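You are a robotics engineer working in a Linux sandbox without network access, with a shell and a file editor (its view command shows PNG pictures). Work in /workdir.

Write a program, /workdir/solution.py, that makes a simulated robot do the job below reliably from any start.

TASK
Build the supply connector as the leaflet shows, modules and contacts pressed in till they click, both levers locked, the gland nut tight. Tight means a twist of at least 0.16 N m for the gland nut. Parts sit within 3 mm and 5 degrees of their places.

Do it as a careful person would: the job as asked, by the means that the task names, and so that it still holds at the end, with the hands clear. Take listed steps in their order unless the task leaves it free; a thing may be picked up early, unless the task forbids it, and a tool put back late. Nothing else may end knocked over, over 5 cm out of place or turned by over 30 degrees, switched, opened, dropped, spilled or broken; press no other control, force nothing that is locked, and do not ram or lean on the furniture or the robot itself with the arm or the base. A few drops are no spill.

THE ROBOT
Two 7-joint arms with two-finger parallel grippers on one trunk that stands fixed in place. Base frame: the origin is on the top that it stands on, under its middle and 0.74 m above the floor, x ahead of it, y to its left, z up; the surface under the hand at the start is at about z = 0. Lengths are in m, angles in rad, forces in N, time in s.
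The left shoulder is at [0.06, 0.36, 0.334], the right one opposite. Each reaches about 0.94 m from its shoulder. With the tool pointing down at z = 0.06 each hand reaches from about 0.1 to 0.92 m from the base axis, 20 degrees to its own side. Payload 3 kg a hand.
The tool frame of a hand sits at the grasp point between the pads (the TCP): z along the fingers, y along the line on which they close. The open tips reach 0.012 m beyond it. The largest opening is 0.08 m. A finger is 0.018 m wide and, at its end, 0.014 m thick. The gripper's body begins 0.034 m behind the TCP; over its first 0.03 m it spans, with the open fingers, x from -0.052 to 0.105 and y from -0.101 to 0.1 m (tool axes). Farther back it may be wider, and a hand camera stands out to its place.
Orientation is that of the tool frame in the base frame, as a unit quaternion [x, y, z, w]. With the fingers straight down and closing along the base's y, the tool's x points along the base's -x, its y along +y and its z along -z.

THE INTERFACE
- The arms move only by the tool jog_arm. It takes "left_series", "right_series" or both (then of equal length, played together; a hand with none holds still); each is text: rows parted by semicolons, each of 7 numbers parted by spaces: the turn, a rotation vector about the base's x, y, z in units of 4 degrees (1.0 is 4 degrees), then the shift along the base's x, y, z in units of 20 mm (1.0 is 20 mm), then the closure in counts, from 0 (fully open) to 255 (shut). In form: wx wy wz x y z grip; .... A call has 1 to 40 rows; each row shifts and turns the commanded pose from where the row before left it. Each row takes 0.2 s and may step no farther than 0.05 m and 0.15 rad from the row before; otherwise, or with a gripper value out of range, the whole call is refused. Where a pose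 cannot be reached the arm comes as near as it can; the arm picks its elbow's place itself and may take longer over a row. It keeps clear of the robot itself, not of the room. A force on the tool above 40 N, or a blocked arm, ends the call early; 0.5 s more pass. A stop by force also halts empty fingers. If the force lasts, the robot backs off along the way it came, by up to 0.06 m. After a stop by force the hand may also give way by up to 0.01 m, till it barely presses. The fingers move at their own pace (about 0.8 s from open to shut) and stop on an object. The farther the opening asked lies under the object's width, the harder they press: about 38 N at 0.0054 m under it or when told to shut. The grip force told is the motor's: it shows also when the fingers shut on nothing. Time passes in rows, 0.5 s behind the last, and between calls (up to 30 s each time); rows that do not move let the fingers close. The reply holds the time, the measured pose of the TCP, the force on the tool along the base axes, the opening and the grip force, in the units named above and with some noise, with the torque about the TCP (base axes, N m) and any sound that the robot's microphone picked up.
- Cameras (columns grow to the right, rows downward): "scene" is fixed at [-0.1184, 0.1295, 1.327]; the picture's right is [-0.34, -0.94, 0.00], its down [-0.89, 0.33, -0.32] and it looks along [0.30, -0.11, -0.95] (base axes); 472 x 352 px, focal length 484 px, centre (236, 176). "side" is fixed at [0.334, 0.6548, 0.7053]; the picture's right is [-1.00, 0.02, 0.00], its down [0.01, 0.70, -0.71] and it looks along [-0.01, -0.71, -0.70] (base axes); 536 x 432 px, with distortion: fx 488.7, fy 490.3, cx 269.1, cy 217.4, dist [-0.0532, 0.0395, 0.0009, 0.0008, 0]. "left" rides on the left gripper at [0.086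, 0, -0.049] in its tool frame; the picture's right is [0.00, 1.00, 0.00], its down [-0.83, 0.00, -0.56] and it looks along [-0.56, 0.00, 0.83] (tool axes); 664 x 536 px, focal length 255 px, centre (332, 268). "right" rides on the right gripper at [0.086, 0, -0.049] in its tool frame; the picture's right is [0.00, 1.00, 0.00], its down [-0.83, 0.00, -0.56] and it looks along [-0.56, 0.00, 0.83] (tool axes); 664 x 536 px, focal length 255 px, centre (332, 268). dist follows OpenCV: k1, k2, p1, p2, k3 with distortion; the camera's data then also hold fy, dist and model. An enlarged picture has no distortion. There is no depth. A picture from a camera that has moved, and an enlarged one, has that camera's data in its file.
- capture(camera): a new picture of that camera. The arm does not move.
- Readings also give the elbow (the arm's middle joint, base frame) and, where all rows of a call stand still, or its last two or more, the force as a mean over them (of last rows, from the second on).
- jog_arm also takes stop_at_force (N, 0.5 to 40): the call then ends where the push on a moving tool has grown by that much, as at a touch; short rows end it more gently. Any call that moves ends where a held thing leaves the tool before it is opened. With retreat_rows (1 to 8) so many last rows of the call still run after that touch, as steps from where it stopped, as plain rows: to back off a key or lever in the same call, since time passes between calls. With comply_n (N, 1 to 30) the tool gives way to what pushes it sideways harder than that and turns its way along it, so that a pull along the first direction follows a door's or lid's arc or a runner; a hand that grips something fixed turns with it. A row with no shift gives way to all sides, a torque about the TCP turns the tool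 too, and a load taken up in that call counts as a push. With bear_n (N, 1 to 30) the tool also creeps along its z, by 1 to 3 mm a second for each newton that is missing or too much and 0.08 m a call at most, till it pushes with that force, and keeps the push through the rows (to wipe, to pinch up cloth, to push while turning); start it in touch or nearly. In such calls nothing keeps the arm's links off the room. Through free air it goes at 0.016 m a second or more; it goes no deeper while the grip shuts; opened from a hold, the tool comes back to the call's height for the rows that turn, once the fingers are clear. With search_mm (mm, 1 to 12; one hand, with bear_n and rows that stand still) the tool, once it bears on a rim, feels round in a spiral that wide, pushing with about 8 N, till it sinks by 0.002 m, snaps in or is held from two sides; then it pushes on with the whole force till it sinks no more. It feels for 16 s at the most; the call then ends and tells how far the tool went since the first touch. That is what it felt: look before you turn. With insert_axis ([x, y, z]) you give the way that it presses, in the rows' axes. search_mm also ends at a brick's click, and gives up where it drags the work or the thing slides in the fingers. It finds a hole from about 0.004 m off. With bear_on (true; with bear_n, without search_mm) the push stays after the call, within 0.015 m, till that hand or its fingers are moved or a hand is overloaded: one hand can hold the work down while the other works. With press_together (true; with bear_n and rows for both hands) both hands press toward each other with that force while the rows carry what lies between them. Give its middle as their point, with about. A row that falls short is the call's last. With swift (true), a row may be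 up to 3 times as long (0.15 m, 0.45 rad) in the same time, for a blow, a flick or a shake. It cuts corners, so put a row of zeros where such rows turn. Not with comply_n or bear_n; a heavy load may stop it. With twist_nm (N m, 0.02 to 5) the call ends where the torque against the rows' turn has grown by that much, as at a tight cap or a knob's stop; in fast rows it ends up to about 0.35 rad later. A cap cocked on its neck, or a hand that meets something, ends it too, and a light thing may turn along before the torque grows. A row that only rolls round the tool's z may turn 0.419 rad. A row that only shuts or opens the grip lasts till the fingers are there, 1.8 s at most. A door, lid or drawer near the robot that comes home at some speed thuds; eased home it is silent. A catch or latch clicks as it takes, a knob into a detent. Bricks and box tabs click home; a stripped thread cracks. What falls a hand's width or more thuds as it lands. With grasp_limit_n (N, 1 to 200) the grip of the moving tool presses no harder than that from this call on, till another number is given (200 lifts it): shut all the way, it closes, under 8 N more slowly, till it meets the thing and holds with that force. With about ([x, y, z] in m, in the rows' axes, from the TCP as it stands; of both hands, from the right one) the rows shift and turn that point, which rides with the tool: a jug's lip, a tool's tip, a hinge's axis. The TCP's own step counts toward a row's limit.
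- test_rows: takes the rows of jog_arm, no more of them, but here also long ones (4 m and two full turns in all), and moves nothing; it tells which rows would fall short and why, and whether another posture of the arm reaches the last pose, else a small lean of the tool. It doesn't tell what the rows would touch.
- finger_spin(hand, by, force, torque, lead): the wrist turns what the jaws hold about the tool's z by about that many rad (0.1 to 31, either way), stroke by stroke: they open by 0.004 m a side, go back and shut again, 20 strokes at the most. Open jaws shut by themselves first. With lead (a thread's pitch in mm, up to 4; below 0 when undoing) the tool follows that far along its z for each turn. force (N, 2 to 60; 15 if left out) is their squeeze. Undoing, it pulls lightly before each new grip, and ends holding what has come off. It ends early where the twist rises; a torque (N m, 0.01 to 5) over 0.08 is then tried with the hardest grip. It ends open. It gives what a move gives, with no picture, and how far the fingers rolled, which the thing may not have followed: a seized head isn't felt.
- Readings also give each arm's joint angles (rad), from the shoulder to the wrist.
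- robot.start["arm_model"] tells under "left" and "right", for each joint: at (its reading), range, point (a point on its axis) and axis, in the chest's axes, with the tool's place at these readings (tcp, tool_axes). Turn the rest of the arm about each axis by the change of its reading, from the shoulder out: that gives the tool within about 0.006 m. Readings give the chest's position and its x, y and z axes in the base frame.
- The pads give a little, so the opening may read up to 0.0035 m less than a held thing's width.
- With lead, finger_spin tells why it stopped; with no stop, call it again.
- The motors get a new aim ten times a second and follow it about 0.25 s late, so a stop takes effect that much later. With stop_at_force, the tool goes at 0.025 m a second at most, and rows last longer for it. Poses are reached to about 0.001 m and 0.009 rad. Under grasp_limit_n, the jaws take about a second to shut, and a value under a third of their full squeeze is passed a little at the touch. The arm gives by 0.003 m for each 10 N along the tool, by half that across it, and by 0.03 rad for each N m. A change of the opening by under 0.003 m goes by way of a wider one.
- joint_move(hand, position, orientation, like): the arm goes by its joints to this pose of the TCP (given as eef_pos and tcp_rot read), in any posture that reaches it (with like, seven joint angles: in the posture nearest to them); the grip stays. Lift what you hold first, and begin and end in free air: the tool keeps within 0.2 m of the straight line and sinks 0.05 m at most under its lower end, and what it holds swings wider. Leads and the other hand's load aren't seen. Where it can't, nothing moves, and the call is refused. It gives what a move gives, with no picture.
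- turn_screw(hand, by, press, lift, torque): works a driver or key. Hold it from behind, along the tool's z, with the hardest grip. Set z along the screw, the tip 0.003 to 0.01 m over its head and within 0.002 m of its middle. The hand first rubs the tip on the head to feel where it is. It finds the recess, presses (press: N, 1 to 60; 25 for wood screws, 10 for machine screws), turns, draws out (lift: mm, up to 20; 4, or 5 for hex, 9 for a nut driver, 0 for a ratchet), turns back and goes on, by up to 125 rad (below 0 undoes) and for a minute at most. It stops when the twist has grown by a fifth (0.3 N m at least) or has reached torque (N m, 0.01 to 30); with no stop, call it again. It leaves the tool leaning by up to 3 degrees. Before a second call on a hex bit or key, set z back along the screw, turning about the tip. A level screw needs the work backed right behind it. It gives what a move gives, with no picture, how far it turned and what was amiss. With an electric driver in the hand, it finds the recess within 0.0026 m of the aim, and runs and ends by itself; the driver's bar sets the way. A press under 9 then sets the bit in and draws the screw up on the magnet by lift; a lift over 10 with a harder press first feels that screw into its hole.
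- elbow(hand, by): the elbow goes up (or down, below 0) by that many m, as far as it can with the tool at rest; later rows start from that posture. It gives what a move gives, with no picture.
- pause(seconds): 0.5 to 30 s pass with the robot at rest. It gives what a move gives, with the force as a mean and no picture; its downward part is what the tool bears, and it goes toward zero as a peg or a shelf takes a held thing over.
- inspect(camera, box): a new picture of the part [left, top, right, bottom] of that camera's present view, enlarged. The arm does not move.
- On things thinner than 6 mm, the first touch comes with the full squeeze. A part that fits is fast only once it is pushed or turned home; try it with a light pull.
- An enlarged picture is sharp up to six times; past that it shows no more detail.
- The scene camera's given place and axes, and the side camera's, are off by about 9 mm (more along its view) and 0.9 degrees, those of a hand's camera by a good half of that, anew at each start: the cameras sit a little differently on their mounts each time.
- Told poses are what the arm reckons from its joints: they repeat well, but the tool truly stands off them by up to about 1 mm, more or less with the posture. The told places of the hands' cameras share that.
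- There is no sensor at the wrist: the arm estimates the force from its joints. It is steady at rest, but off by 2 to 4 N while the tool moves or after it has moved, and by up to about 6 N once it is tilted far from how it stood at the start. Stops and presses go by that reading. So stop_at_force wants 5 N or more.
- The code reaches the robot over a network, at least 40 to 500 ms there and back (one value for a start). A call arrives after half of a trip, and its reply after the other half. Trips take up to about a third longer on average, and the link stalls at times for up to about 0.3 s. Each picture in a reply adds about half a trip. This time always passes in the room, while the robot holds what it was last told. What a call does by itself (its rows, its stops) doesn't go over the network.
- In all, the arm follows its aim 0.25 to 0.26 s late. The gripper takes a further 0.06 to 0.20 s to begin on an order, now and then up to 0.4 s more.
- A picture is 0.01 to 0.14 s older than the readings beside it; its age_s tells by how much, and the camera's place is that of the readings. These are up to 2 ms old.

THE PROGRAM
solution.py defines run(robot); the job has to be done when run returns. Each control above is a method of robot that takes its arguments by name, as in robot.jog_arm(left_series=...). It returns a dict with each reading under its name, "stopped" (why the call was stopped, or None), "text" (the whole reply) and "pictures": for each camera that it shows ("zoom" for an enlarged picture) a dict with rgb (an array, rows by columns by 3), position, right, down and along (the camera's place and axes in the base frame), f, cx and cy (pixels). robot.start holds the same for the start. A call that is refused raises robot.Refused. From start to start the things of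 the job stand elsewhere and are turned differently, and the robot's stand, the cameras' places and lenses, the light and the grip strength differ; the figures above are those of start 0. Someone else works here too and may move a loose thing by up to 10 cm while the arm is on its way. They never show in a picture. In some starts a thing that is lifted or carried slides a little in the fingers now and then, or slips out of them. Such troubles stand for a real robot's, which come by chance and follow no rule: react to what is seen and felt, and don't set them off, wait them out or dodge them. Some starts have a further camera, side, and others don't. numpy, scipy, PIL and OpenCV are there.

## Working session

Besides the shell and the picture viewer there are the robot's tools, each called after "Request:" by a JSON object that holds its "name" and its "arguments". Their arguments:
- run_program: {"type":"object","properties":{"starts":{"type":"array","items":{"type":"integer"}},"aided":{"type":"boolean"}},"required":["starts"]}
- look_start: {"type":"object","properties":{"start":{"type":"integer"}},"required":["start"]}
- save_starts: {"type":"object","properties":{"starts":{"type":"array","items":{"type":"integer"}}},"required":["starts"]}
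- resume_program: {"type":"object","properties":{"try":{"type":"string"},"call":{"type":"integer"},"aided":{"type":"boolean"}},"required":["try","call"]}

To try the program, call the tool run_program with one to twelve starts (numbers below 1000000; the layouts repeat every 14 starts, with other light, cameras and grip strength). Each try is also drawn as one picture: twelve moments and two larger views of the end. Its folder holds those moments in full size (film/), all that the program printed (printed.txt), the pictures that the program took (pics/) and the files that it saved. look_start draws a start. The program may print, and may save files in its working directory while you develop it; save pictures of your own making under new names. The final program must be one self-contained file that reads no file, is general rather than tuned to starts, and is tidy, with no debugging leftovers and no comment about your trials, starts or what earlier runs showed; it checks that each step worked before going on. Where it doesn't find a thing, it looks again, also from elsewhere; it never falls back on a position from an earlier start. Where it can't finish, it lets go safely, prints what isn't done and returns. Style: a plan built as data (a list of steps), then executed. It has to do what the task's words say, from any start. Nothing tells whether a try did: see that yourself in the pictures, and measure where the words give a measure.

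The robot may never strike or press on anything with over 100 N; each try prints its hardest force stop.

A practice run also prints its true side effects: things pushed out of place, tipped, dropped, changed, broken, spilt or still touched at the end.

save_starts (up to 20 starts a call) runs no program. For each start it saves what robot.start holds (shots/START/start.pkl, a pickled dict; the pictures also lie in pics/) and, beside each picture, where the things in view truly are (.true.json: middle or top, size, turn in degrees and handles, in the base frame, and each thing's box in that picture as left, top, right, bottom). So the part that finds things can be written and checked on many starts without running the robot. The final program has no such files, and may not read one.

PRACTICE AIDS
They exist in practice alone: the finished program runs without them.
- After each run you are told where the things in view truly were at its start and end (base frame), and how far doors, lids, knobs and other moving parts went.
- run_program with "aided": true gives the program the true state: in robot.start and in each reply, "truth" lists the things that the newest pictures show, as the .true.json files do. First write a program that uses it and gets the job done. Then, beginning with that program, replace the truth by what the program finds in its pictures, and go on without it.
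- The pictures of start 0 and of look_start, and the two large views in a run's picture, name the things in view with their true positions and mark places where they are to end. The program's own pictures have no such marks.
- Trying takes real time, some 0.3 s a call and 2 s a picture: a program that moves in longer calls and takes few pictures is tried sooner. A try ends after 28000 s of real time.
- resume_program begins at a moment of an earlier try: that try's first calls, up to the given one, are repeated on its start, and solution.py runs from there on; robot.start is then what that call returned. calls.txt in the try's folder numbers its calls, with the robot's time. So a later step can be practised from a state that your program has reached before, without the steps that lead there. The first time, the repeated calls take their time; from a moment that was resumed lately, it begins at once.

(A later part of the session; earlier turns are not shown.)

Request:
{"name": "run_program", "arguments": {"starts": [154,155,156,157,158,159,160]}}

```text
start 154: the program ran to its end; ended at 1083 s after 500 calls; force stops 0; side effects: none; picture: runs/071_start154/film.png
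truly, at the start (base frame, m): module frame middle [0.367, 0.086, 0.009], turned -79.0 degrees; red gasket middle [0.216, -0.255, 0.013], turned -95.0 degrees; connector hood middle [0.449, -0.334, 0.04], turned -97.0 degrees; blue gland plug middle [0.35, -0.139, 0.012], turned -155.0 degrees; beige signal module middle [0.371, 0.259, 0.018], turned 15.0 degrees; blue air module middle [0.131, -0.084, 0.018], turned -38.0 degrees; black power module middle [0.263, 0.19, 0.018], turned 6.0 degrees; green data module middle [0.234, 0.285, 0.022], turned 26.0 degrees; orange motor module middle [0.039, 0.22, 0.018], turned -63.0 degrees; white coax module middle [0.446, 0.172, 0.018], turned -126.0 degrees; power contact middle [0.323, -0.054, 0.017], turned 4.0 degrees; power contact middle [0.062, -0.139, 0.017], turned 33.0 degrees; gland nut middle [0.349, -0.339, 0.013], turned -115.0 degrees; connector leaflet middle [0.624, 0.056, 0.133], turned -77.0 degrees; contact rack middle [0.37, -0.065, 0.009], turned -90.0 degrees; right locking lever middle [0.255, -0.083, 0.027], turned to 48.0 degrees (shut 0.0, open 48.0)
truly, at the end (base frame, m): module frame middle [0.254, 0.024, 0.049], turned -90.0 degrees; red gasket middle [0.255, 0.02, 0.039], turned 90.0 degrees; connector hood middle [0.255, 0.02, 0.082], turned -91.0 degrees; blue gland plug middle [0.255, 0.02, 0.12], turned -125.0 degrees; beige signal module middle [0.254, 0.072, 0.061], turned 90.0 degrees; blue air module middle [0.254, 0.051, 0.061], turned 91.0 degrees; black power module middle [0.254, 0.03, 0.061], turned 90.0 degrees; green data module middle [0.254, 0.01, 0.061], turned -90.0 degrees; orange motor module middle [0.254, -0.011, 0.061], turned 89.0 degrees; white coax module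 middle [0.254, -0.031, 0.061], turned 90.0 degrees; power contact middle [0.247, 0.03, 0.08], turned -12.0 degrees; power contact middle [0.262, 0.03, 0.08], turned 78.0 degrees; gland nut middle [0.255, 0.02, 0.123], turned -120.0 degrees
truly, parts that move: right locking lever turns from 0 (shut) to 48 (open) degrees: 48 at the start, 0 to 48 on the way, 0.1 at the end; left locking lever turns from 0 (shut) to 48 (open) degrees: 48 at the start, 0 to 48 on the way, 0 at the end
Trouble with calibrating the left camera: the looks of the left camera at the housing do not agree
The connector is built.

start 155: the program ran to its end; ended at 955 s after 526 calls; force stops 0; side effects: none; picture: runs/071_start155/film.png
truly, at the start (base frame, m): module frame middle [0.379, -0.127, 0.009], turned -77.0 degrees; red gasket middle [0.218, -0.478, 0.013], turned -78.0 degrees; connector hood middle [0.386, -0.585, 0.04], turned 124.0 degrees; blue gland plug middle [0.214, -0.61, 0.012], turned 105.0 degrees; beige signal module middle [0.385, 0.045, 0.018], turned 37.0 degrees; blue air module middle [0.391, 0.192, 0.018], turned -156.0 degrees; black power module middle [0.051, 0.169, 0.018], turned 45.0 degrees; green data module middle [0.114, -0.032, 0.018], turned 116.0 degrees; orange motor module middle [0.46, -0.124, 0.018], turned 27.0 degrees; white coax module middle [0.444, 0.019, 0.018], turned -96.0 degrees; power contact middle [0.157, -0.156, 0.017], turned -80.0 degrees; power contact middle [0.183, -0.356, 0.017], turned 63.0 degrees; gland nut middle [0.222, -0.71, 0.013], turned 2.0 degrees; connector leaflet middle [0.607, -0.157, 0.133], turned -89.0 degrees; gasket rest middle [0.218, -0.478, 0.005], turned -78.0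 degrees; right locking lever middle [0.255, -0.283, 0.027], turned to 48.0 degrees (shut 0.0, open 48.0)
truly, at the end (base frame, m): module frame middle [0.256, -0.177, 0.049], turned -90.0 degrees; red gasket middle [0.255, -0.18, 0.039], turned -90.0 degrees; connector hood middle [0.255, -0.179, 0.082], turned -90.0 degrees; blue gland plug middle [0.255, -0.18, 0.12], turned 179.0 degrees; beige signal module middle [0.256, -0.129, 0.061], turned 90.0 degrees; blue air module middle [0.256, -0.15, 0.061], turned 90.0 degrees; black power module middle [0.256, -0.171, 0.061], turned -89.0 degrees; green data module middle [0.256, -0.191, 0.061], turned 90.0 degrees; orange motor module middle [0.256, -0.212, 0.061], turned -90.0 degrees; white coax module middle [0.256, -0.232, 0.061], turned 90.0 degrees; power contact middle [0.263, -0.171, 0.08], turned -159.0 degrees; power contact middle [0.248, -0.171, 0.08], turned 50.0 degrees; gland nut middle [0.255, -0.179, 0.123], turned -61.0 degrees
truly, parts that move: right locking lever turns from 0 (shut) to 48 (open) degrees: 48 at the start, 0 to 48 on the way, 0.1 at the end; left locking lever turns from 0 (shut) to 48 (open) degrees: 48 at the start, -0 to 48 on the way, 0.1 at the end
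Trouble with calibrating the right camera: the looks of the right camera at the housing do not agree
The connector is built.

start 156: the program ran to its end; ended at 956 s after 541 calls; force stops 0; side effects: none; picture: runs/071_start156/film.png
truly, at the start (base frame, m): module frame middle [0.368, 0.004, 0.009], turned 89.0 degrees; red gasket middle [0.277, -0.366, 0.013], turned -96.0 degrees; connector hood middle [0.426, -0.464, 0.04], turned 149.0 degrees; blue gland plug middle [0.151, -0.23, 0.012], turned 119.0 degrees; beige signal module middle [0.07, -0.058, 0.018], turned 19.0 degrees; blue air module middle [0.042, 0.129, 0.018], turned 60.0 degrees; black power module middle [0.248, 0.132, 0.022], turned -81.0 degrees; green data module middle [0.334, 0.137, 0.022], turned -60.0 degrees; orange motor module middle [0.304, 0.342, 0.018], turned -170.0 degrees; white coax module middle [0.151, 0.235, 0.018], turned 136.0 degrees; power contact middle [0.433, 0.159, 0.017], turned 3.0 degrees; power contact middle [0.441, -0.105, 0.017], turned 41.0 degrees; gland nut middle [0.253, -0.55, 0.013], turned -73.0 degrees; connector leaflet middle [0.61, -0.064, 0.133], turned -98.0 degrees; contact rack middle [0.37, -0.165, 0.009], turned -90.0 degrees; gasket rest middle [0.277, -0.366, 0.005], turned -96.0 degrees
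truly, at the end (base frame, m): module frame middle [0.256, -0.077, 0.049], turned -90.0 degrees; red gasket middle [0.255, -0.08, 0.039], turned 90.0 degrees; connector hood middle [0.255, -0.08, 0.082], turned -90.0 degrees; blue gland plug middle [0.255, -0.08, 0.12], turned 132.0 degrees; beige signal module middle [0.256, -0.029, 0.061], turned 90.0 degrees; blue air module middle [0.256, -0.05, 0.061], turned 90.0 degrees; black power module middle [0.256, -0.07, 0.061], turned -90.0 degrees; green data module middle [0.256, -0.091, 0.061], turned -90.0 degrees; orange motor module middle [0.256, -0.111, 0.061], turned 90.0 degrees; white coax module middle [0.256, -0.132, 0.061], turned -91.0 degrees; power contact middle [0.263, -0.07, 0.08], turned -32.0 degrees; power contact middle [0.248, -0.07, 0.08], turned 86.0 degrees; gland nut middle [0.255, -0.08, 0.123], turned 59.0 degrees
truly, parts that move: left locking lever turns from 0 (shut) to 48 (open) degrees: 48 at the start, 0 to 48 on the way, 0.1 at the end; right locking lever turns from 0 (shut) to 48 (open) degrees: 48 at the start, -0 to 48 on the way, 0 at the end
Trouble with calibrating the left camera: the looks of the left camera at the housing do not agree
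Trouble with the nut on the hood: the nut has slid in the fingers
The connector is built.

start 157: the program ran to its end; ended at 1083 s after 557 calls; force stops 0; side effects: none; picture: runs/071_start157/film.png
truly, at the start (base frame, m): module frame middle [0.355, 0.114, 0.009], turned -87.0 degrees; red gasket middle [0.205, -0.441, 0.013], turned -74.0 degrees; connector hood middle [0.379, -0.441, 0.04], turned 121.0 degrees; blue gland plug middle [0.22, -0.604, 0.012], turned 122.0 degrees; beige signal module middle [0.127, -0.017, 0.018], turned -157.0 degrees; blue air module middle [0.35, -0.16, 0.018], turned -71.0 degrees; black power module middle [0.354, -0.002, 0.018], turned 23.0 degrees; green data module middle [0.411, 0.283, 0.018], turned 63.0 degrees; orange motor module middle [0.125, -0.151, 0.018], turned 141.0 degrees; white coax module middle [0.366, -0.094, 0.018], turned -156.0 degrees; power contact middle [0.418, -0.295, 0.017], turned 128.0 degrees; power contact middle [0.333, -0.628, 0.017], turned -8.0 degrees; gland nut middle [0.277, -0.718, 0.013], turned -120.0 degrees; connector leaflet middle [0.594, -0.268, 0.133], turned -96.0 degrees; gasket rest middle [0.205, -0.441, 0.005], turned -74.0 degrees; contact rack middle [0.37, -0.265, 0.009], turned -90.0 degrees
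truly, at the end (base frame, m): module frame middle [0.256, -0.177, 0.049], turned -90.0 degrees; red gasket middle [0.255, -0.18, 0.039], turned -90.0 degrees; connector hood middle [0.255, -0.18, 0.082], turned -90.0 degrees; blue gland plug middle [0.255, -0.18, 0.12], turned -169.0 degrees; beige signal module middle [0.256, -0.129, 0.061], turned -90.0 degrees; blue air module middle [0.256, -0.15, 0.061], turned -90.0 degrees; black power module middle [0.256, -0.171, 0.061], turned -89.0 degrees; green data module middle [0.256, -0.191, 0.061], turned -90.0 degrees; orange motor module middle [0.256, -0.212, 0.061], turned 90.0 degrees; white coax module middle [0.256, -0.232, 0.061], turned -90.0 degrees; power contact middle [0.249, -0.171, 0.08], turned 132.0 degrees; power contact middle [0.263, -0.171, 0.08], turned 41.0 degrees; gland nut middle [0.255, -0.18, 0.123], turned 120.0 degrees
truly, parts that move: right locking lever turns from 0 (shut) to 48 (open) degrees: 48 at the start, 0.1 to 48 on the way, 0.2 at the end; left locking lever turns from 0 (shut) to 48 (open) degrees: 48 at the start, 0.1 to 48 on the way, 0.1 at the end
Trouble with the nut on the hood: the nut has slid in the fingers
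The connector is built.

start 158: the program ran to its end; ended at 1140 s after 552 calls; force stops 0; side effects: none; picture: runs/071_start158/film.png
truly, at the start (base frame, m): module frame middle [0.369, -0.101, 0.009], turned -91.0 degrees; red gasket middle [0.172, -0.479, 0.013], turned -68.0 degrees; connector hood middle [0.334, -0.439, 0.04], turned -90.0 degrees; blue gland plug middle [0.458, -0.492, 0.012], turned -54.0 degrees; beige signal module middle [0.434, -0.099, 0.018], turned 38.0 degrees; blue air module middle [0.125, 0.072, 0.018], turned -143.0 degrees; black power module middle [0.246, 0.065, 0.022], turned -122.0 degrees; green data module middle [0.141, 0.277, 0.018], turned -26.0 degrees; orange motor module middle [0.061, -0.087, 0.018], turned -17.0 degrees; white coax module middle [0.374, 0.039, 0.018], turned 42.0 degrees; power contact middle [0.424, -0.285, 0.017], turned -178.0 degrees; power contact middle [0.142, -0.195, 0.017], turned 102.0 degrees; gland nut middle [0.342, -0.605, 0.013], turned 174.0 degrees; connector leaflet middle [0.599, -0.138, 0.133], turned -97.0 degrees; contact rack middle [0.37, -0.265, 0.009], turned -90.0 degrees; left locking lever middle [0.255, -0.077, 0.027], turned to 48.0 degrees (shut 0.0, open 48.0)
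truly, at the end (base frame, m): module frame middle [0.255, -0.177, 0.049], turned -90.0 degrees; red gasket middle [0.255, -0.18, 0.039], turned -90.0 degrees; connector hood middle [0.255, -0.18, 0.082], turned -91.0 degrees; blue gland plug middle [0.255, -0.18, 0.12], turned -11.0 degrees; beige signal module middle [0.255, -0.129, 0.061], turned 90.0 degrees; blue air module middle [0.255, -0.15, 0.061], turned 90.0 degrees; black power module middle [0.255, -0.171, 0.061], turned -90.0 degrees; green data module middle [0.255, -0.191, 0.061], turned 90.0 degrees; orange motor module middle [0.255, -0.212, 0.061], turned 90.0 degrees; white coax module middle [0.255, -0.232, 0.061], turned -90.0 degrees; power contact middle [0.263, -0.171, 0.08], turned 137.0 degrees; power contact middle [0.248, -0.171, 0.08], turned 86.0 degrees; gland nut middle [0.255, -0.18, 0.123], turned -120.0 degrees
truly, parts that move: left locking lever turns from 0 (shut) to 48 (open) degrees: 48 at the start, -0 to 48 on the way, 0.1 at the end; right locking lever turns from 0 (shut) to 48 (open) degrees: 48 at the start, -0 to 48 on the way, 0 at the end
Trouble with calibrating the right camera: the looks of the right camera at the housing do not agree
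The connector is built.

start 159: the program ran to its end; ended at 3386 s after 1700 calls; force stops 0; side effects: none; picture: runs/071_start159/film.png
truly, at the start (base frame, m): module frame middle [0.37, -0.092, 0.009], turned 108.0 degrees; red gasket middle [0.206, -0.45, 0.013], turned -102.0 degrees; connector hood middle [0.382, -0.453, 0.04], turned 84.0 degrees; blue gland plug middle [0.127, -0.634, 0.012], turned 98.0 degrees; beige signal module middle [0.339, 0.197, 0.022], turned 107.0 degrees; blue air module middle [0.147, -0.113, 0.018], turned 175.0 degrees; black power module middle [0.23, 0.249, 0.018], turned -48.0 degrees; green data module middle [0.098, -0.078, 0.018], turned 96.0 degrees; orange motor module middle [0.294, 0.295, 0.018], turned 158.0 degrees; white coax module middle [0.425, 0.019, 0.018], turned 101.0 degrees; power contact middle [0.414, -0.233, 0.017], turned 179.0 degrees; gland nut middle [0.419, -0.576, 0.013], turned 5.0 degrees; connector leaflet middle [0.594, -0.093, 0.133], turned -95.0 degrees; contact rack middle [0.37, -0.265, 0.009], turned -90.0 degrees; gasket rest middle [0.206, -0.45, 0.005], turned -102.0 degrees; right locking lever middle [0.255, -0.283, 0.027], turned to 48.0 degrees (shut 0.0, open 48.0)
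truly, at the end (base frame, m): module frame middle [0.396, -0.115, 0.009], turned 90.0 degrees; red gasket middle [0.206, -0.45, 0.013], turned -102.0 degrees; connector hood middle [0.382, -0.453, 0.04], turned 84.0 degrees; blue gland plug middle [0.127, -0.634, 0.012], turned 98.0 degrees; beige signal module middle [0.396, -0.163, 0.021], turned -90.0 degrees; blue air module middle [0.396, -0.142, 0.021], turned -90.0 degrees; black power module middle [0.396, -0.122, 0.021], turned 91.0 degrees; green data module middle [0.396, -0.101, 0.021], turned -90.0 degrees; orange motor module middle [0.396, -0.081, 0.021], turned 90.0 degrees; white coax module middle [0.396, -0.06, 0.021], turned -90.0 degrees; power contact middle [0.389, -0.122, 0.04], turned 47.0 degrees; gland nut middle [0.419, -0.576, 0.013], turned 5.0 degrees
truly, parts that move: right locking lever turns from 0 (shut) to 48 (open) degrees: 48 at the start, 48 to 48 on the way, 48 at the end; left locking lever turns from 0 (shut) to 48 (open) degrees: 48 at the start, 0.1 to 48 on the way, 0.1 at the end
Trouble with the frame in the housing: the frame slipped out of the fingers
Trouble with the second contact in the black module: the second contact does not go home
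Trouble with the second contact in the black module: the second contact does not go in
Trouble with the second contact in the black module: the second contact is not where it was
Trouble with the second contact in the black module: the second contact is nowhere to be seen
Trouble with the second contact in the black module: the second contact is nowhere to be seen
Trouble with the second contact in the black module: the second contact has shifted
Trouble with the second contact in the black module: the second contact is not where it was
Not done: the second contact in the black module; the gasket on the housing; the hood on the housing; locking the left lever; locking the right lever; the plug

start 160: the program ran to its end; ended at 1101 s after 574 calls; force stops 0; side effects: none; picture: runs/071_start160/film.png
truly, at the start (base frame, m): module frame middle [0.417, -0.077, 0.009], turned -122.0 degrees; red gasket middle [0.161, -0.481, 0.013], turned -98.0 degrees; connector hood middle [0.246, -0.683, 0.04], turned 27.0 degrees; blue gland plug middle [0.471, -0.393, 0.012], turned -49.0 degrees; beige signal module middle [0.375, 0.076, 0.009], turned 25.0 degrees; blue air module middle [0.07, -0.049, 0.018], turned 12.0 degrees; black power module middle [0.435, 0.229, 0.018], turned 0.0 degrees; green data module middle [0.303, 0.222, 0.022], turned -4.0 degrees; orange motor module middle [0.056, 0.097, 0.018], turned -48.0 degrees; white coax module middle [0.374, 0.021, 0.018], turned 72.0 degrees; power contact middle [0.459, 0.047, 0.017], turned -148.0 degrees; power contact middle [0.15, -0.226, 0.017], turned 168.0 degrees; gland nut middle [0.374, -0.527, 0.013], turned 95.0 degrees; connector leaflet middle [0.604, -0.099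, 0.133], turned -93.0 degrees; right locking lever middle [0.255, -0.283, 0.027], turned to 48.0 degrees (shut 0.0, open 48.0); contact rack middle [0.37, -0.265, 0.009], turned -90.0 degrees
truly, at the end (base frame, m): module frame middle [0.255, -0.176, 0.049], turned -90.0 degrees; red gasket middle [0.255, -0.18, 0.039], turned -90.0 degrees; connector hood middle [0.255, -0.18, 0.082], turned 89.0 degrees; blue gland plug middle [0.254, -0.18, 0.12], turned -15.0 degrees; beige signal module middle [0.255, -0.129, 0.061], turned -90.0 degrees; blue air module middle [0.255, -0.15, 0.061], turned 89.0 degrees; black power module middle [0.255, -0.17, 0.061], turned -90.0 degrees; green data module middle [0.255, -0.191, 0.061], turned 90.0 degrees; orange motor module middle [0.255, -0.211, 0.061], turned 90.0 degrees; white coax module middle [0.255, -0.232, 0.061], turned -90.0 degrees; power contact middle [0.248, -0.17, 0.08], turned -118.0 degrees; power contact middle [0.263, -0.17, 0.08], turned -162.0 degrees; gland nut middle [0.255, -0.18, 0.123], turned 119.0 degrees
truly, parts that move: right locking lever turns from 0 (shut) to 48 (open) degrees: 48 at the start, -0 to 48 on the way, 0.2 at the end; left locking lever turns from 0 (shut) to 48 (open) degrees: 48 at the start, 0 to 48 on the way, 0.1 at the end
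Trouble with the blue module in the frame: the blue module cannot be brought there as it is held
The connector is built.
```

```bash
cd /workdir/w && cat brief.sh; grep -n -E "^(STATE|Trouble|Not)|step [0-9]+ cpu" ../runs/071_start159/calls.log | cut -c1-170 | head -80
```

```text
#!/bin/bash
# brief.sh RUN FROM TO
awk "/===== $2/,/===== ${3:-zzzz}/" ../runs/$1/calls.log | grep -a -E "^(held|in |push|search \[|Trouble|=====|loose|gripped|     view|host|seated|pressed|While|Putting|    exam|pick|nut|spun|swung|BUG)" | sed 's/, Nudge.*//; s/np.float64//' | cut -c1-${W:-140} | paste -sd'|' | sed 's/|     view \([0-9]*\)|\(held\|loose\|host\|seated\|    exam\)/|\1 \2/g; s/|     view [0-9]*//g' | tr '|' '\n'
1:STATE 0_0 call 0
2:===== raising the hands 0 step 0 cpu 0 rss 103
5:STATE 1_0 call 2
6:===== finding the housing 0 step 1 cpu 0 rss 103
13:STATE 2_0 call 6
14:===== calibrating the left camera 0 step 2 cpu 1 rss 176
29:STATE 3_0 call 15
30:===== calibrating the right camera 0 step 3 cpu 9 rss 198
48:STATE 4_0 call 27
49:===== finding the parts 0 step 4 cpu 17 rss 209
187:STATE 5_0 call 79
188:===== the frame in the housing 0 step 5 cpu 60 rss 518
207:Trouble with the frame in the housing: the frame slipped out of the fingers
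209:STATE 5_1 call 91
210:===== the frame in the housing 1 step 5 cpu 81 rss 518
289:STATE 6_0 call 138
290:===== the beige module in the frame 0 step 6 cpu 98 rss 518
338:STATE 7_0 call 161
339:===== the blue module in the frame 0 step 7 cpu 107 rss 518
393:STATE 8_0 call 190
394:===== the black module in the frame 0 step 8 cpu 110 rss 518
442:STATE 9_0 call 221
443:===== the green module in the frame 0 step 9 cpu 114 rss 518
495:STATE 10_0 call 256
496:===== the orange module in the frame 0 step 10 cpu 118 rss 518
556:STATE 11_0 call 291
557:===== the white module in the frame 0 step 11 cpu 125 rss 518
599:STATE 12_0 call 316
600:===== the first contact in the black module 0 step 12 cpu 128 rss 518
640:STATE 13_0 call 339
641:===== the second contact in the black module 0 step 13 cpu 140 rss 518
848:Trouble with the second contact in the black module: the second contact does not go home
849:STATE 13_1 call 472
850:===== the second contact in the black module 1 step 13 cpu 170 rss 518
981:Trouble with the second contact in the black module: the second contact does not go in
997:STATE 13_2 call 564
998:===== the second contact in the black module 2 step 13 cpu 190 rss 518
1006:Trouble with the second contact in the black module: the second contact is not where it was
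1008:STATE 13_3 call 568
1009:===== the second contact in the black module 3 step 13 cpu 194 rss 518
1672:Trouble with the second contact in the black module: the second contact is nowhere to be seen
1674:STATE 13_4 call 1015
1675:===== the second contact in the black module 4 step 13 cpu 302 rss 540
2267:Trouble with the second contact in the black module: the second contact is nowhere to be seen
2268:STATE 13_5 call 1402
2269:===== the second contact in the black module 5 step 13 cpu 404 rss 540
2651:Trouble with the second contact in the black module: the second contact has shifted
2653:STATE 13_6 call 1656
2654:===== the second contact in the black module 6 step 13 cpu 497 rss 540
2712:Trouble with the second contact in the black module: the second contact is not where it was
2714:Not done: the second contact in the black module; the gasket on the housing; the hood on the housing; locking the left lever; locking the right lever; the plug in th
```

View /workdir/runs/071_start159/film.png

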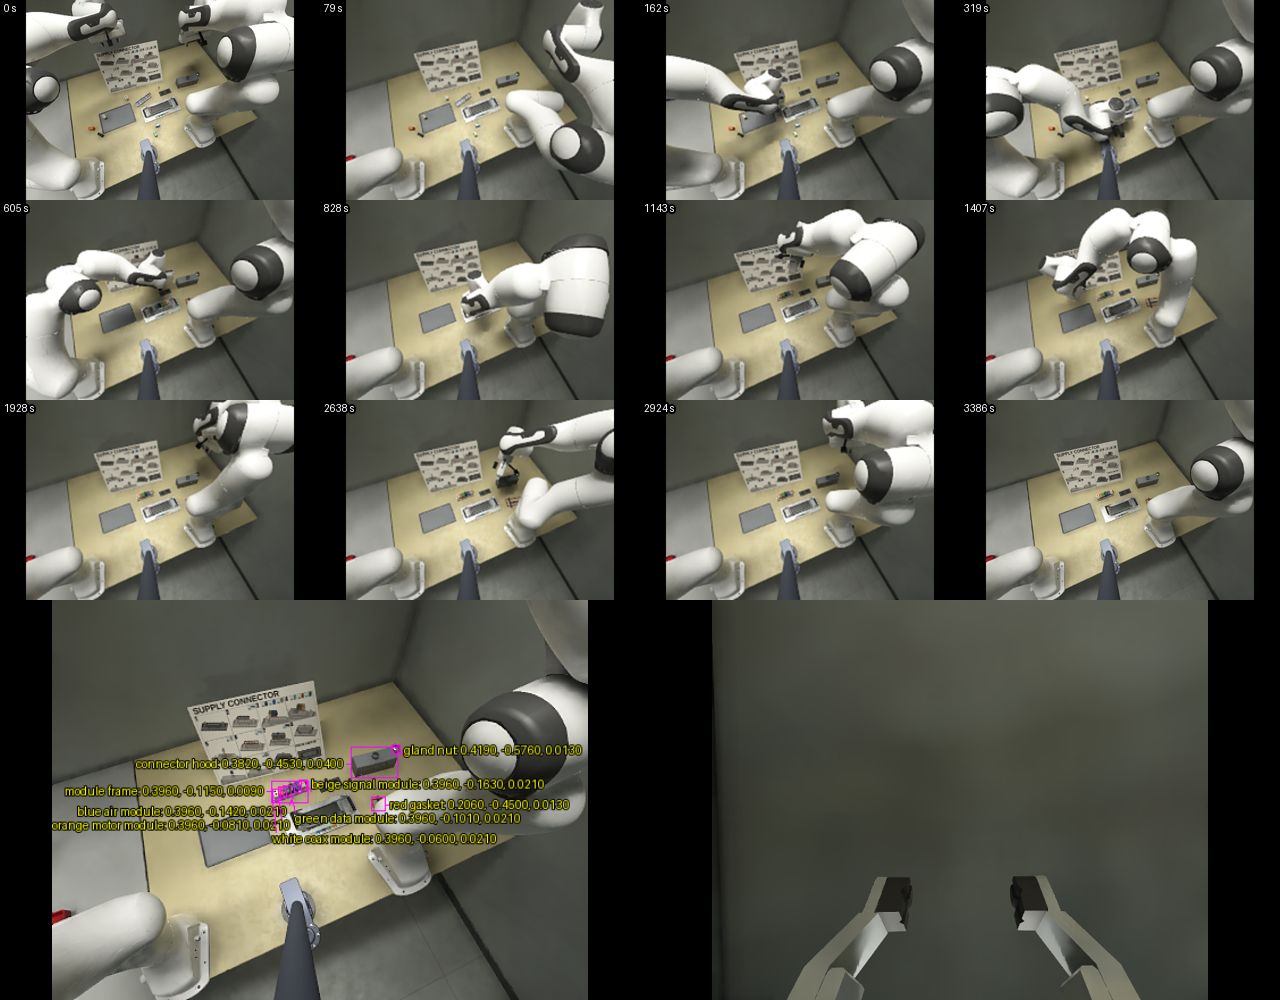

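```bash
cd /workdir/w && sed -n 188,300p ../runs/071_start159/calls.log | cut -c1-260
```

```text
===== the frame in the housing 0 step 5 cpu 60 rss 518
pick frame ('left', '[ 0.   0.  23.5] yaw 90.00 tilt 180.00', 55, np.float64(1.8), Nudge(skew=0.0, offset=0.0, leeway=0.0, sidle=0.0))
80 t=141.5 jog_arm left {'left_series': 1, 'grasp_limit_n': 200} p [223.  165.8 346. ] F [-0.3, -0.3, 0.0] open 55.0 g 0.0  head pan, tilt: [-0.396, 1.115]
81 t=144.7 joint_move left {} p [340.3  38.1 264.2] F [-1.6, 3.6, 1.5] open 55.0 g 0.1 q [0.503, -0.225, 0.422, 2.473, -0.157, 1.0, -1.527] drift 0.03 head pan, tilt: [-0.396, 1.115]
82 t=147.9 joint_move left {} p [368.6 -89.4  78.8] F [-1.4, 1.8, -0.1] open 55.0 g 0.1 q [0.443, 0.49, 0.494, 2.211, -0.454, 0.539, -3.11] drift 0.03 head pan, tilt: [-0.396, 1.115]
83 t=147.9 inspect left {'box': [156, 101, 514, 390]} p [368.6 -89.4  78.8] F [-1.4, 1.8, -0.1] open 55.0 g 0.1  
     view 49
loose frame [368.05 -88.67   0.29] yaw -161.97 tilt 0.00 moved [-0.2  0.6  0.3] 0.72 283
84 t=150.3 jog_arm left {'left_series': 5} p [368.4 -89.1  62.4] F [-0.4, 2.5, 0.6] open 55.0 g 0.0  head pan, tilt: [-0.396, 1.115]
85 t=153.2 jog_arm left {'left_series': 10, 'stop_at_force': 8} p [368.4 -88.6  24.4] F [-0.7, 2.7, 0.8] open 55.0 g 0.1  head pan, tilt: [-0.396, 1.115]
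86 t=155.0 jog_arm left {'left_series': 1, 'grasp_limit_n': 200} p [368.4 -88.6  24.4] F [-0.2, 1.1, 1.5] open 37.4 g 40.8  head pan, tilt: [-0.396, 1.115]
gripped 37.4 [0.3457 0.0669 0.6063]
87 t=156.8 jog_arm left {'left_series': 5} p [368.  -88.9  79.4] F [-0.4, 2.6, -1.7] open 37.4 g 41.0  head pan, tilt: [-0.396, 1.115]
88 t=156.8 inspect left {'box': [90, 115, 567, 500]} p [368.  -88.9  79.4] F [-0.4, 2.6, -1.7] open 37.4 g 41.0  
     view 50
held frame moved [-0.5 -0.3 -0. ] [-0.1 -0.2 -0. ] 0.70 283
89 t=161.8 joint_move left {} p [293.8  35.  134.7] F [-2.1, 2.0, -0.2] open 0.0 g 26.6 q [0.283, 0.152, 0.714, 2.459, -0.312, 0.967, -1.897] drift 0.02 head pan, tilt: [-0.396, 1.115] | stopped (left hand): the held thing left the tool; the commanded pose is 
90 t=163.5 pause right {'seconds': 0.8} p [ 535.  -360.1  847. ] F [1.2, -0.9, 0.9] open 80.0 g 0.1  head pan, tilt: [-0.396, 1.115]

Trouble with the frame in the housing: the frame slipped out of the fingers
91 t=165.3 jog_arm left {'left_series': 5} p [293.8  35.2 184. ] F [-1.4, 3.3, 0.8] open 0.0 g 26.5  head pan, tilt: [-0.396, 1.115]
STATE 5_1 call 91
===== the frame in the housing 1 step 5 cpu 81 rss 518
92 t=168.0 joint_move left {} p [269.6   0.9 207.2] F [0.6, 1.1, 0.3] open 0.0 g 26.3 q [0.312, -0.086, 0.813, 2.459, -0.204, 1.016, -0.972] drift 0.07 head pan, tilt: [-0.396, 1.115]
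93 t=170.4 joint_move left {} p [240.3 -26.4 222.2] F [-0.6, 1.5, 0.2] open 0.0 g 26.4 q [0.206, -0.195, 1.033, 2.484, -0.19, 0.942, 0.035] drift 0.01 head pan, tilt: [-0.396, 1.115]
94 t=170.4 inspect left {'box': [142, 8, 543, 332]} p [240.3 -26.4 222.2] F [-0.6, 1.5, 0.2] open 0.0 g 26.4  
     view 51
95 t=173.6 joint_move left {} p [332.4  42.  236.4] F [-1.3, 0.3, -1.7] open 0.0 g 26.7 q [-0.033, -0.3, 0.853, 2.534, 0.429, 0.949, -0.929] drift 0.01 head pan, tilt: [-0.396, 1.115]
96 t=173.6 inspect left {'box': [147, 0, 579, 349]} p [332.4  42.  236.4] F [-1.3, 0.3, -1.7] open 0.0 g 26.7  
     view 52
97 t=176.0 joint_move left {} p [329.2   7.  234. ] F [1.7, 4.2, 0.1] open 0.0 g 26.1 q [0.211, -0.093, 0.693, 2.391, 0.103, 1.018, -1.318] drift 0.01 head pan, tilt: [-0.396, 1.115]
98 t=176.0 inspect left {'box': [119, 0, 556, 353]} p [329.2   7.  234. ] F [1.7, 4.2, 0.1] open 0.0 g 26.1  
     view 53
99 t=179.1 joint_move left {} p [296.7  -4.4 232.6] F [0.4, 3.0, 0.0] open 0.0 g 26.1 q [0.335, -0.134, 0.688, 2.438, -0.012, 0.984, -2.183] drift 0.06 head pan, tilt: [-0.396, 1.115]
100 t=181.3 joint_move left {} p [264.3 -13.1 231. ] F [0.6, 2.8, 1.0] open 0.0 g 26.1 q [0.412, -0.175, 0.731, 2.48, -0.131, 0.96, -3.044] drift 0.08 head pan, tilt: [-0.396, 1.115]
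101 t=181.3 inspect left {'box': [173, 0, 634, 373]} p [264.3 -13.1 231. ] F [0.6, 2.8, 1.0] open 0.0 g 26.1  
     view 54
  cand frame [331.59 -28.59   0.6 ] yaw -101.00 tilt 0.21 1.06
102 t=191.2 joint_move left {} p [515.6  62.7 520.4] F [-1.0, 3.0, -0.7] open 0.0 g 26.1 q [0.209, -0.311, 0.361, 2.037, -0.068, 0.986, -1.52] drift 0.01 head pan, tilt: [-0.396, 1.115]
103 t=194.3 joint_move left {} p [535.  360.8 847.6] F [-0.8, 3.9, 1.4] open 0.0 g 25.7 q [-0.002, -0.447, 0.0, 1.593, 0.002, 1.007, 0.0] drift 0.01 head pan, tilt: [-0.396, 1.115]
104 t=196.2 joint_move right {} p [ 591.3 -246.8  468.1] F [0.7, -1.4, 0.4] open 80.0 g 0.0 q [0.016, -0.239, 0.087, 2.089, 0.45, 1.028, -0.326] drift 0.02 head pan, tilt: [-0.396, 1.115]
105 t=198.2 joint_move right {} p [ 414.4 -176.5  182.2] F [1.4, -1.3, 0.7] open 80.0 g 0.0 q [0.12, -0.024, 0.093, 2.573, 0.878, 1.054, -0.635] drift 0.10 head pan, tilt: [-0.396, 1.115]
106 t=198.2 inspect right {'box': [185, 50, 473, 282]} p [ 414.4 -176.5  182.2] F [1.4, -1.3, 0.7] open 80.0 g 0.0  
     view 55
107 t=201.5 joint_move right {} p [449.7 -45.5 220.4] F [-0.4, -0.8, 0.6] open 80.0 g 0.2 q [0.515, 0.216, 0.051, 2.063, 0.332, 1.272, -1.805] drift 0.01 head pan, tilt: [-0.396, 1.115]
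108 t=201.5 inspect right {'box': [187, 35, 481, 272]} p [449.7 -45.5 220.4] F [-0.4, -0.8, 0.6] open 80.0 g 0.2  
     view 56
109 t=205.0 joint_move right {} p [376.7  65.2 227.2] F [0.2, -1.7, 1.2] open 80.0 g 0.0 q [0.735, 0.333, 0.25, 1.864, -0.155, 1.403, -3.154] drift 0.05 head pan, tilt: [-0.396, 1.115]
110 t=205.0 inspect right {'box': [175, 39, 463, 271]} p [376.7  65.2 227.2] F [0.2, -1.7, 1.2] open 80.0 g 0.0  
     view 57
111 t=208.3 joint_move right {} p [204.2 -23.4 211. ] F [0.4, -0.2, 1.6] open 80.0 g 0.1 q [0.92, -0.387, 0.436, 2.845, -0.705, 0.668, -3.152] drift 0.03 head pan, tilt: [-0.396, 1.115]
112 t=208.3 inspect right {'box': [201, 55, 475, 276]} p [204.2 -23.4 211. ] F [0.4, -0.2, 1.6] open 80.0 g 0.1  
     view 58
    examined 4 level [332.32 -28.68   0.36] yaw -101.17 tilt 0.00 0.66 askew [332.3  -28.72   0.36] yaw -101.18 tilt 0.15 0.66 764
  round frame [0.91 0.17 0.16 0.39] [0.5  0.03 0.02 0.  ]
FOUND frame [332.32 -28.69   0.36] yaw -101.17 tilt 0.00 0.66
pick frame ('left', '[ 0.   0.  25.5] yaw 90.00 tilt 180.00', 55, np.float64(2.4), Nudge(skew=0.0, offset=0.0, leeway=0.0, sidle=0.0))
113 t=216.4 joint_move right {} p [480.6 -54.9 512.1] F [0.4, 0.1, 1.2] open 80.0 g 0.1 q [0.454, -0.421, 0.223, 2.224, -0.347, 0.833, -1.58] drift 0.01 head pan, tilt: [-0.396, 1.115]
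114 t=219.5 joint_move right {} p [ 534.5 -360.1  847. ] F [1.3, 0.6, 1.4] open 80.0 g 0.1 q [-0.023, -0.45, 0.014, 1.599, 0.012, 1.004, -0.007] drift 0.02 head pan, tilt: [-0.396, 1.115]
115 t=221.2 jog_arm left {'left_series': 1, 'grasp_limit_n': 200} p [535.2 360.1 847.2] F [-0.2, 3.6, 1.7] open 54.9 g 0.0  head pan, tilt: [-0.396, 1.115]
116 t=224.4 joint_move left {} p [624.1  99.1 436.3] F [0.0, 3.2, 2.5] open 54.9 g 0.1 q [0.293, -0.061, 0.159, 2.032, -0.19, 0.703, -1.051] drift 0.08 head pan, tilt: [-0.396, 1.115]
117 t=227.6 joint_move left {} p [332.2 -28.6  80.9] F [-0.6, 1.5, 0.5] open 54.9 g 0.0 q [0.38, 0.335, 0.517, 2.464, -0.417, 0.412, -2.073] drift 0.05 head pan, tilt: [-0.396, 1.115]
118 t=227.6 inspect left {'box': [159, 100, 515, 387]} p [332.2 -28.6  80.9] F [-0.6, 1.5, 0.5] open 54.9 g 0.0  
     view 59
loose frame [332.   -28.57   0.09] yaw -101.06 tilt 0.00 moved [-0.3  0.1 -0.3] 0.76 283
119 t=230.1 jog_arm left {'left_series': 5} p [332.6 -28.1  64.2] F [0.2, 2.0, 0.0] open 54.9 g 0.0  head pan, tilt: [-0.396, 1.115]
120 t=231.7 jog_arm left {'left_series': 4} p [332.3 -28.1  64. ] F [0.2, 2.6, -0.2] open 54.9 g 0.1  head pan, tilt: [-0.396, 1.115]
121 t=234.6 jog_arm left {'left_series': 10, 'stop_at_force': 8} p [331.9 -28.5  25.6] F [0.5, 1.1, 0.5] open 54.9 g 0.0  head pan, tilt: [-0.396, 1.115]
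122 t=236.5 jog_arm left {'left_series': 1, 'grasp_limit_n': 200} p [332.1 -28.2  25.6] F [0.6, 1.1, 0.8] open 37.4 g 41.0  head pan, tilt: [-0.396, 1.115]
gripped 37.4 [0.1026 0.3684 0.0097]
123 t=238.4 jog_arm left {'left_series': 5} p [331.8 -28.5  80.5] F [-0.9, 1.7, -0.3] open 37.4 g 40.5  head pan, tilt: [-0.396, 1.115]
124 t=238.4 inspect left {'box': [103, 114, 578, 497]} p [331.8 -28.5  80.5] F [-0.9, 1.7, -0.3] open 37.4 g 40.5  
     view 60
held frame moved [ 0.1 -0.3 -0.1] [ 0.  -0.2  0.1] 0.73 281
125 t=242.4 joint_move left {} p [271.5  69.1 135.2] F [-1.1, 2.3, -1.3] open 37.4 g 41.0 q [0.251, 0.023, 0.745, 2.595, -0.208, 0.915, -1.401] drift 0.02 head pan, tilt: [-0.396, 1.115]
126 t=245.3 joint_move left {} p [ 255.1 -180.5  105.6] F [0.3, 2.3, -1.1] open 37.4 g 40.6 q [0.625, 0.52, 0.597, 2.105, -0.483, 0.656, -0.017] drift 0.01 head pan, tilt: [-0.396, 1.115]
127 t=245.3 inspect left {'box': [96, 112, 575, 498]} p [ 255.1 -180.5  105.6] F [0.3, 2.3, -1.1] open 37.4 g 40.6  
     view 61
held frame moved [-0.1  0.   0. ] [-0.1 -0.   0. ] 0.68 282
128 t=245.3 inspect left {'box': [96, 0, 577, 389]} p [ 254.9 -180.8  105.3] F [0.3, 2.3, -1.1] open 37.4 g 40.6  
     view 62
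host housing [ 254.97 -180.16   -0.12] yaw 0.05 tilt 0.00 moved [ 0.3  0.2 -0.1] 0.61 228
129 t=249.5 jog_arm left {'left_series': 5} p [ 255.1 -180.2   86.2] F [0.0, 3.1, 1.1] open 37.4 g 40.9  head pan, tilt: [-0.396, 1.115]
130 t=249.5 inspect left {'box': [97, 113, 575, 498]} p [ 255.1 -180.2   86.2] F [0.0, 3.1, 1.1] open 37.4 g 40.9  
     view 63
held frame moved [ 0.   0.  -0.1] [ 0.1  0.  -0. ] 0.67 283
131 t=249.5 inspect left {'box': [78, 0, 597, 419]} p [ 254.9 -180.7   85.9] F [0.0, 3.1, 1.1] open 37.4 g 40.9  
     view 64
host housing [ 254.48 -180.03    0.48] yaw -0.03 tilt 0.00 moved [-0.2  0.3  0.5] 0.60 248
132 t=253.7 jog_arm left {'left_series': 4} p [ 254.2 -179.9   78.7] F [-1.3, 2.1, 0.2] open 37.4 g 41.0  head pan, tilt: [-0.396, 1.115]
133 t=256.5 jog_arm left {'left_series': 10, 'stop_at_force': 10} p [ 254.6 -180.5   65.6] F [-1.1, 0.8, 3.2] open 37.4 g 40.3  head pan, tilt: [-0.396, 1.115]
in [ 0.2 -0.4 -0.2] [-1.1  0.8  3.2] lift 0.0
134 t=258.0 jog_arm left {'left_series': 4, 'stop_at_force': 8} p [ 254.5 -180.5   65.6] F [-1.6, 0.4, -0.9] open 37.4 g 40.4  head pan, tilt: [-0.396, 1.115] | stopped in row 3 (left hand): the force on the tool changed by as much as was asked; the commanded 
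135 t=259.6 pause right {'seconds': 0.8} p [ 534.6 -359.8  846.9] F [1.6, 0.1, 1.7] open 80.0 g 0.1  head pan, tilt: [-0.396, 1.115]
push 8 [ 0.2 -0.5 -0.2] [-0.5  0.8 -0.7] 0
136 t=260.9 jog_arm left {'left_series': 1, 'grasp_limit_n': 200} p [ 254.6 -180.6   65.5] F [0.3, 0.9, -0.2] open 42.6 g 0.1  head pan, tilt: [-0.396, 1.115]
137 t=262.8 jog_arm left {'left_series': 5} p [ 254.3 -180.6  120.5] F [0.1, 0.7, 0.6] open 42.6 g 0.1  head pan, tilt: [-0.396, 1.115]
138 t=262.8 inspect left {'box': [151, 93, 520, 391]} p [ 254.3 -180.6  120.5] F [0.1, 0.7, 0.6] open 42.6 g 0.1  
     view 65
host housing [ 254.77 -180.08    0.13] yaw 0.06 tilt 0.00 moved [0.1 0.3 0.1] 0.65 455
seated frame [ 254.38 -180.67   40.2 ] yaw -0.08 tilt 0.00 [-0.4 -0.6  0.1] 0.72 274 clicks 0
STATE 6_0 call 138
===== the beige module in the frame 0 step 6 cpu 98 rss 518
pick beige module ('left', '[ 0.   0.  30.5] yaw 90.00 tilt 180.00', 46, np.float64(2.2), Nudge(skew=0.0, offset=0.0, leeway=0.0, sidle=0.0))
139 t=270.4 jog_arm left {'left_series': 1, 'grasp_limit_n': 200} p [ 254.3 -180.6  120.3] F [-0.3, 0.4, 1.7] open 46.6 g 0.0  head pan, tilt: [-0.396, 1.115]
140 t=272.8 joint_move left {} p [337.8 196.9  89.5] F [-1.5, 2.8, -0.9] open 46.6 g 0.1 q [0.176, -0.044, 0.375, 2.96, 0.068, 0.223, -0.796] drift 0.00 head pan, tilt: [-0.396, 1.115]
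141 t=272.8 inspect left {'box': [269, 238, 403, 346]} p [337.8 196.9  89.5] F [-1.5, 2.8, -0.9] open 46.6 g 0.1  
     view 66
loose beige module [338.11 197.26   4.9 ] yaw 17.38 tilt 0.00 moved [0.  0.6 0.9] 0.60 167
142 t=275.1 jog_arm left {'left_series': 4} p [338.3 197.2  73.9] F [-0.7, 1.8, 1.5] open 46.6 g 0.2  head pan, tilt: [-0.396, 1.115]
143 t=277.9 jog_arm left {'left_series': 10, 'stop_at_force': 8} p [338.4 197.4  36. ] F [-0.4, 0.1, 1.5] open 46.6 g 0.0  head pan, tilt: [-0.396, 1.115]
144 t=279.7 jog_arm left {'left_series': 1, 'grasp_limit_n': 200} p [338.4 197.4  36. ] F [-0.4, 1.7, 1.4] open 29.1 g 41.3  head pan, tilt: [-0.396, 1.115]
gripped 29.1 [0.2919 0.1357 0.6007]
```

```bash
cd /workdir && cat src/z_plan.py
```

```text
# ---------------------------------------------------------------- the plan

@dataclass
class Step:
    title: str
    action: object
    arguments: tuple = ()
    tries: int = 7


def raise_hands(cell):
    for hand in HANDS:
        rise(cell, hand, max(0.36 - cell.tool(hand).p[2], 0))


def survey(cell):
    search(cell)
    if missing(cell):
        print("Not seen so far:", ", ".join(missing(cell)))


NUT_SEAT = Pose(Z * 72.4 * MM)
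PLAN = [
    Step("raising the hands", raise_hands),
    Step("finding the housing", find_housing, tries=2),
    *[Step(f"calibrating the {hand} camera", calibrate, (hand,), 5) for hand in HANDS],
    Step("finding the parts", survey, tries=2),
    Step("the frame in the housing", fit_part, ("frame", "housing", Pose(Z * 40 * MM))),
    *[Step(f"the {name} in the frame", fit_part, (name, "frame", Pose([0, (2.5 - k) * POCKET_PITCH, 3 * MM])))
      for k, name in enumerate(MODULES)],
    *[Step(f"the {name} in the black module", fit_part, (name, "black module", Pose([side * HOLE_OFFSET, 0, 20 * MM])))
      for name, side in zip(SORTS["contact"].names, (1, -1))],
    Step("the gasket on the housing", fit_part, ("gasket", "housing", Pose(Z * 36 * MM))),
    Step("the hood on the housing", fit_part, ("hood", "housing", Pose(Z * 42 * MM))),
    *[Step(f"locking the {name}", lock_lever, (name,), 6) for name in LEVERS],
    Step("the plug in the hood", fit_part, ("plug", "hood", Pose(Z * 66 * MM))),
    Step("the nut on the hood", fit_part, ("nut", "hood", NUT_SEAT)),
    Step("tightening the nut", tighten_nut, (NUT_SEAT, 68 * MM, 0.3), 4),
]


def recover(cell):
    """After a failed try: lifts the hands clear and puts down what they hold."""
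    for hand in HANDS:
        if cell.loads[hand] and cell.loads[hand][0].gives and cell.opening(hand) > 0.054:
            set_down_blindly(cell, hand)    # round the modules the gasket springs back, and slips if it is drawn off
        for _ in range(3):
            try:
                if not cell.loads[hand] and cell.opening(hand) > cell.openings[hand] + LETTING_GO:
                    cell.set_fingers(hand, cell.opening(hand) + 2 * LETTING_GO)
                if cell.tool(hand).p[2] < 0.19:
                    rise(cell, hand, min(0.19 - cell.tool(hand).p[2], 0.05))
                if cell.loads[hand]:
                    put_down(cell, hand)
                break
            except (Trouble, cell.robot.Refused) as trouble:
                print(f"While clearing the {hand} hand: {trouble}")
        if cell.loads[hand]:
            set_down_blindly(cell, hand)


def set_down_blindly(cell, hand):
    """Lowers the held part until it touches whatever is under it, and lets it go."""
    thing = cell.loads[hand][0]
    try:
        cell.jog(hand, [cell.tool(hand).shifted(-Z * cell.tool(hand).p[2])], 0.025, stop_at_force=6)
        let_go(cell, hand)
        cell.lose(thing, "was set down out of place")
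    except Lost as lost:
        print(lost)


def carry_out(cell, step):
    cell.grasps_used = []
    for cell.tries in range(step.tries):
        cell.failed_grasps = list(cell.grasps_used)
        DEBUG("=====", step.title, cell.tries, checkpoint(cell, step))
        try:
            step.action(cell, *step.arguments)
            return True
        except (Trouble, cell.robot.Refused, ValueError, LookupError) as trouble:
            DEBUG("" if isinstance(trouble, (Trouble, cell.robot.Refused)) else "BUG " + traceback.format_exc())
            print(f"Trouble with {step.title}: {trouble}")
            recover(cell)
    return False


def withdraw(cell):
    for hand in HANDS:
        try:
            cell.rest(hand)
        except Trouble as trouble:
            print(f"The {hand} arm stays where it is: {trouble}")


def execute(cell, plan):
    for number, step in enumerate(plan):
        if not carry_out(cell, step):
            print("Not done:", "; ".join(left.title for left in plan[number:]))
            break
    else:
        print("The connector is built.")
    withdraw(cell)


def run(robot):
    execute(Cell(robot), PLAN)
```

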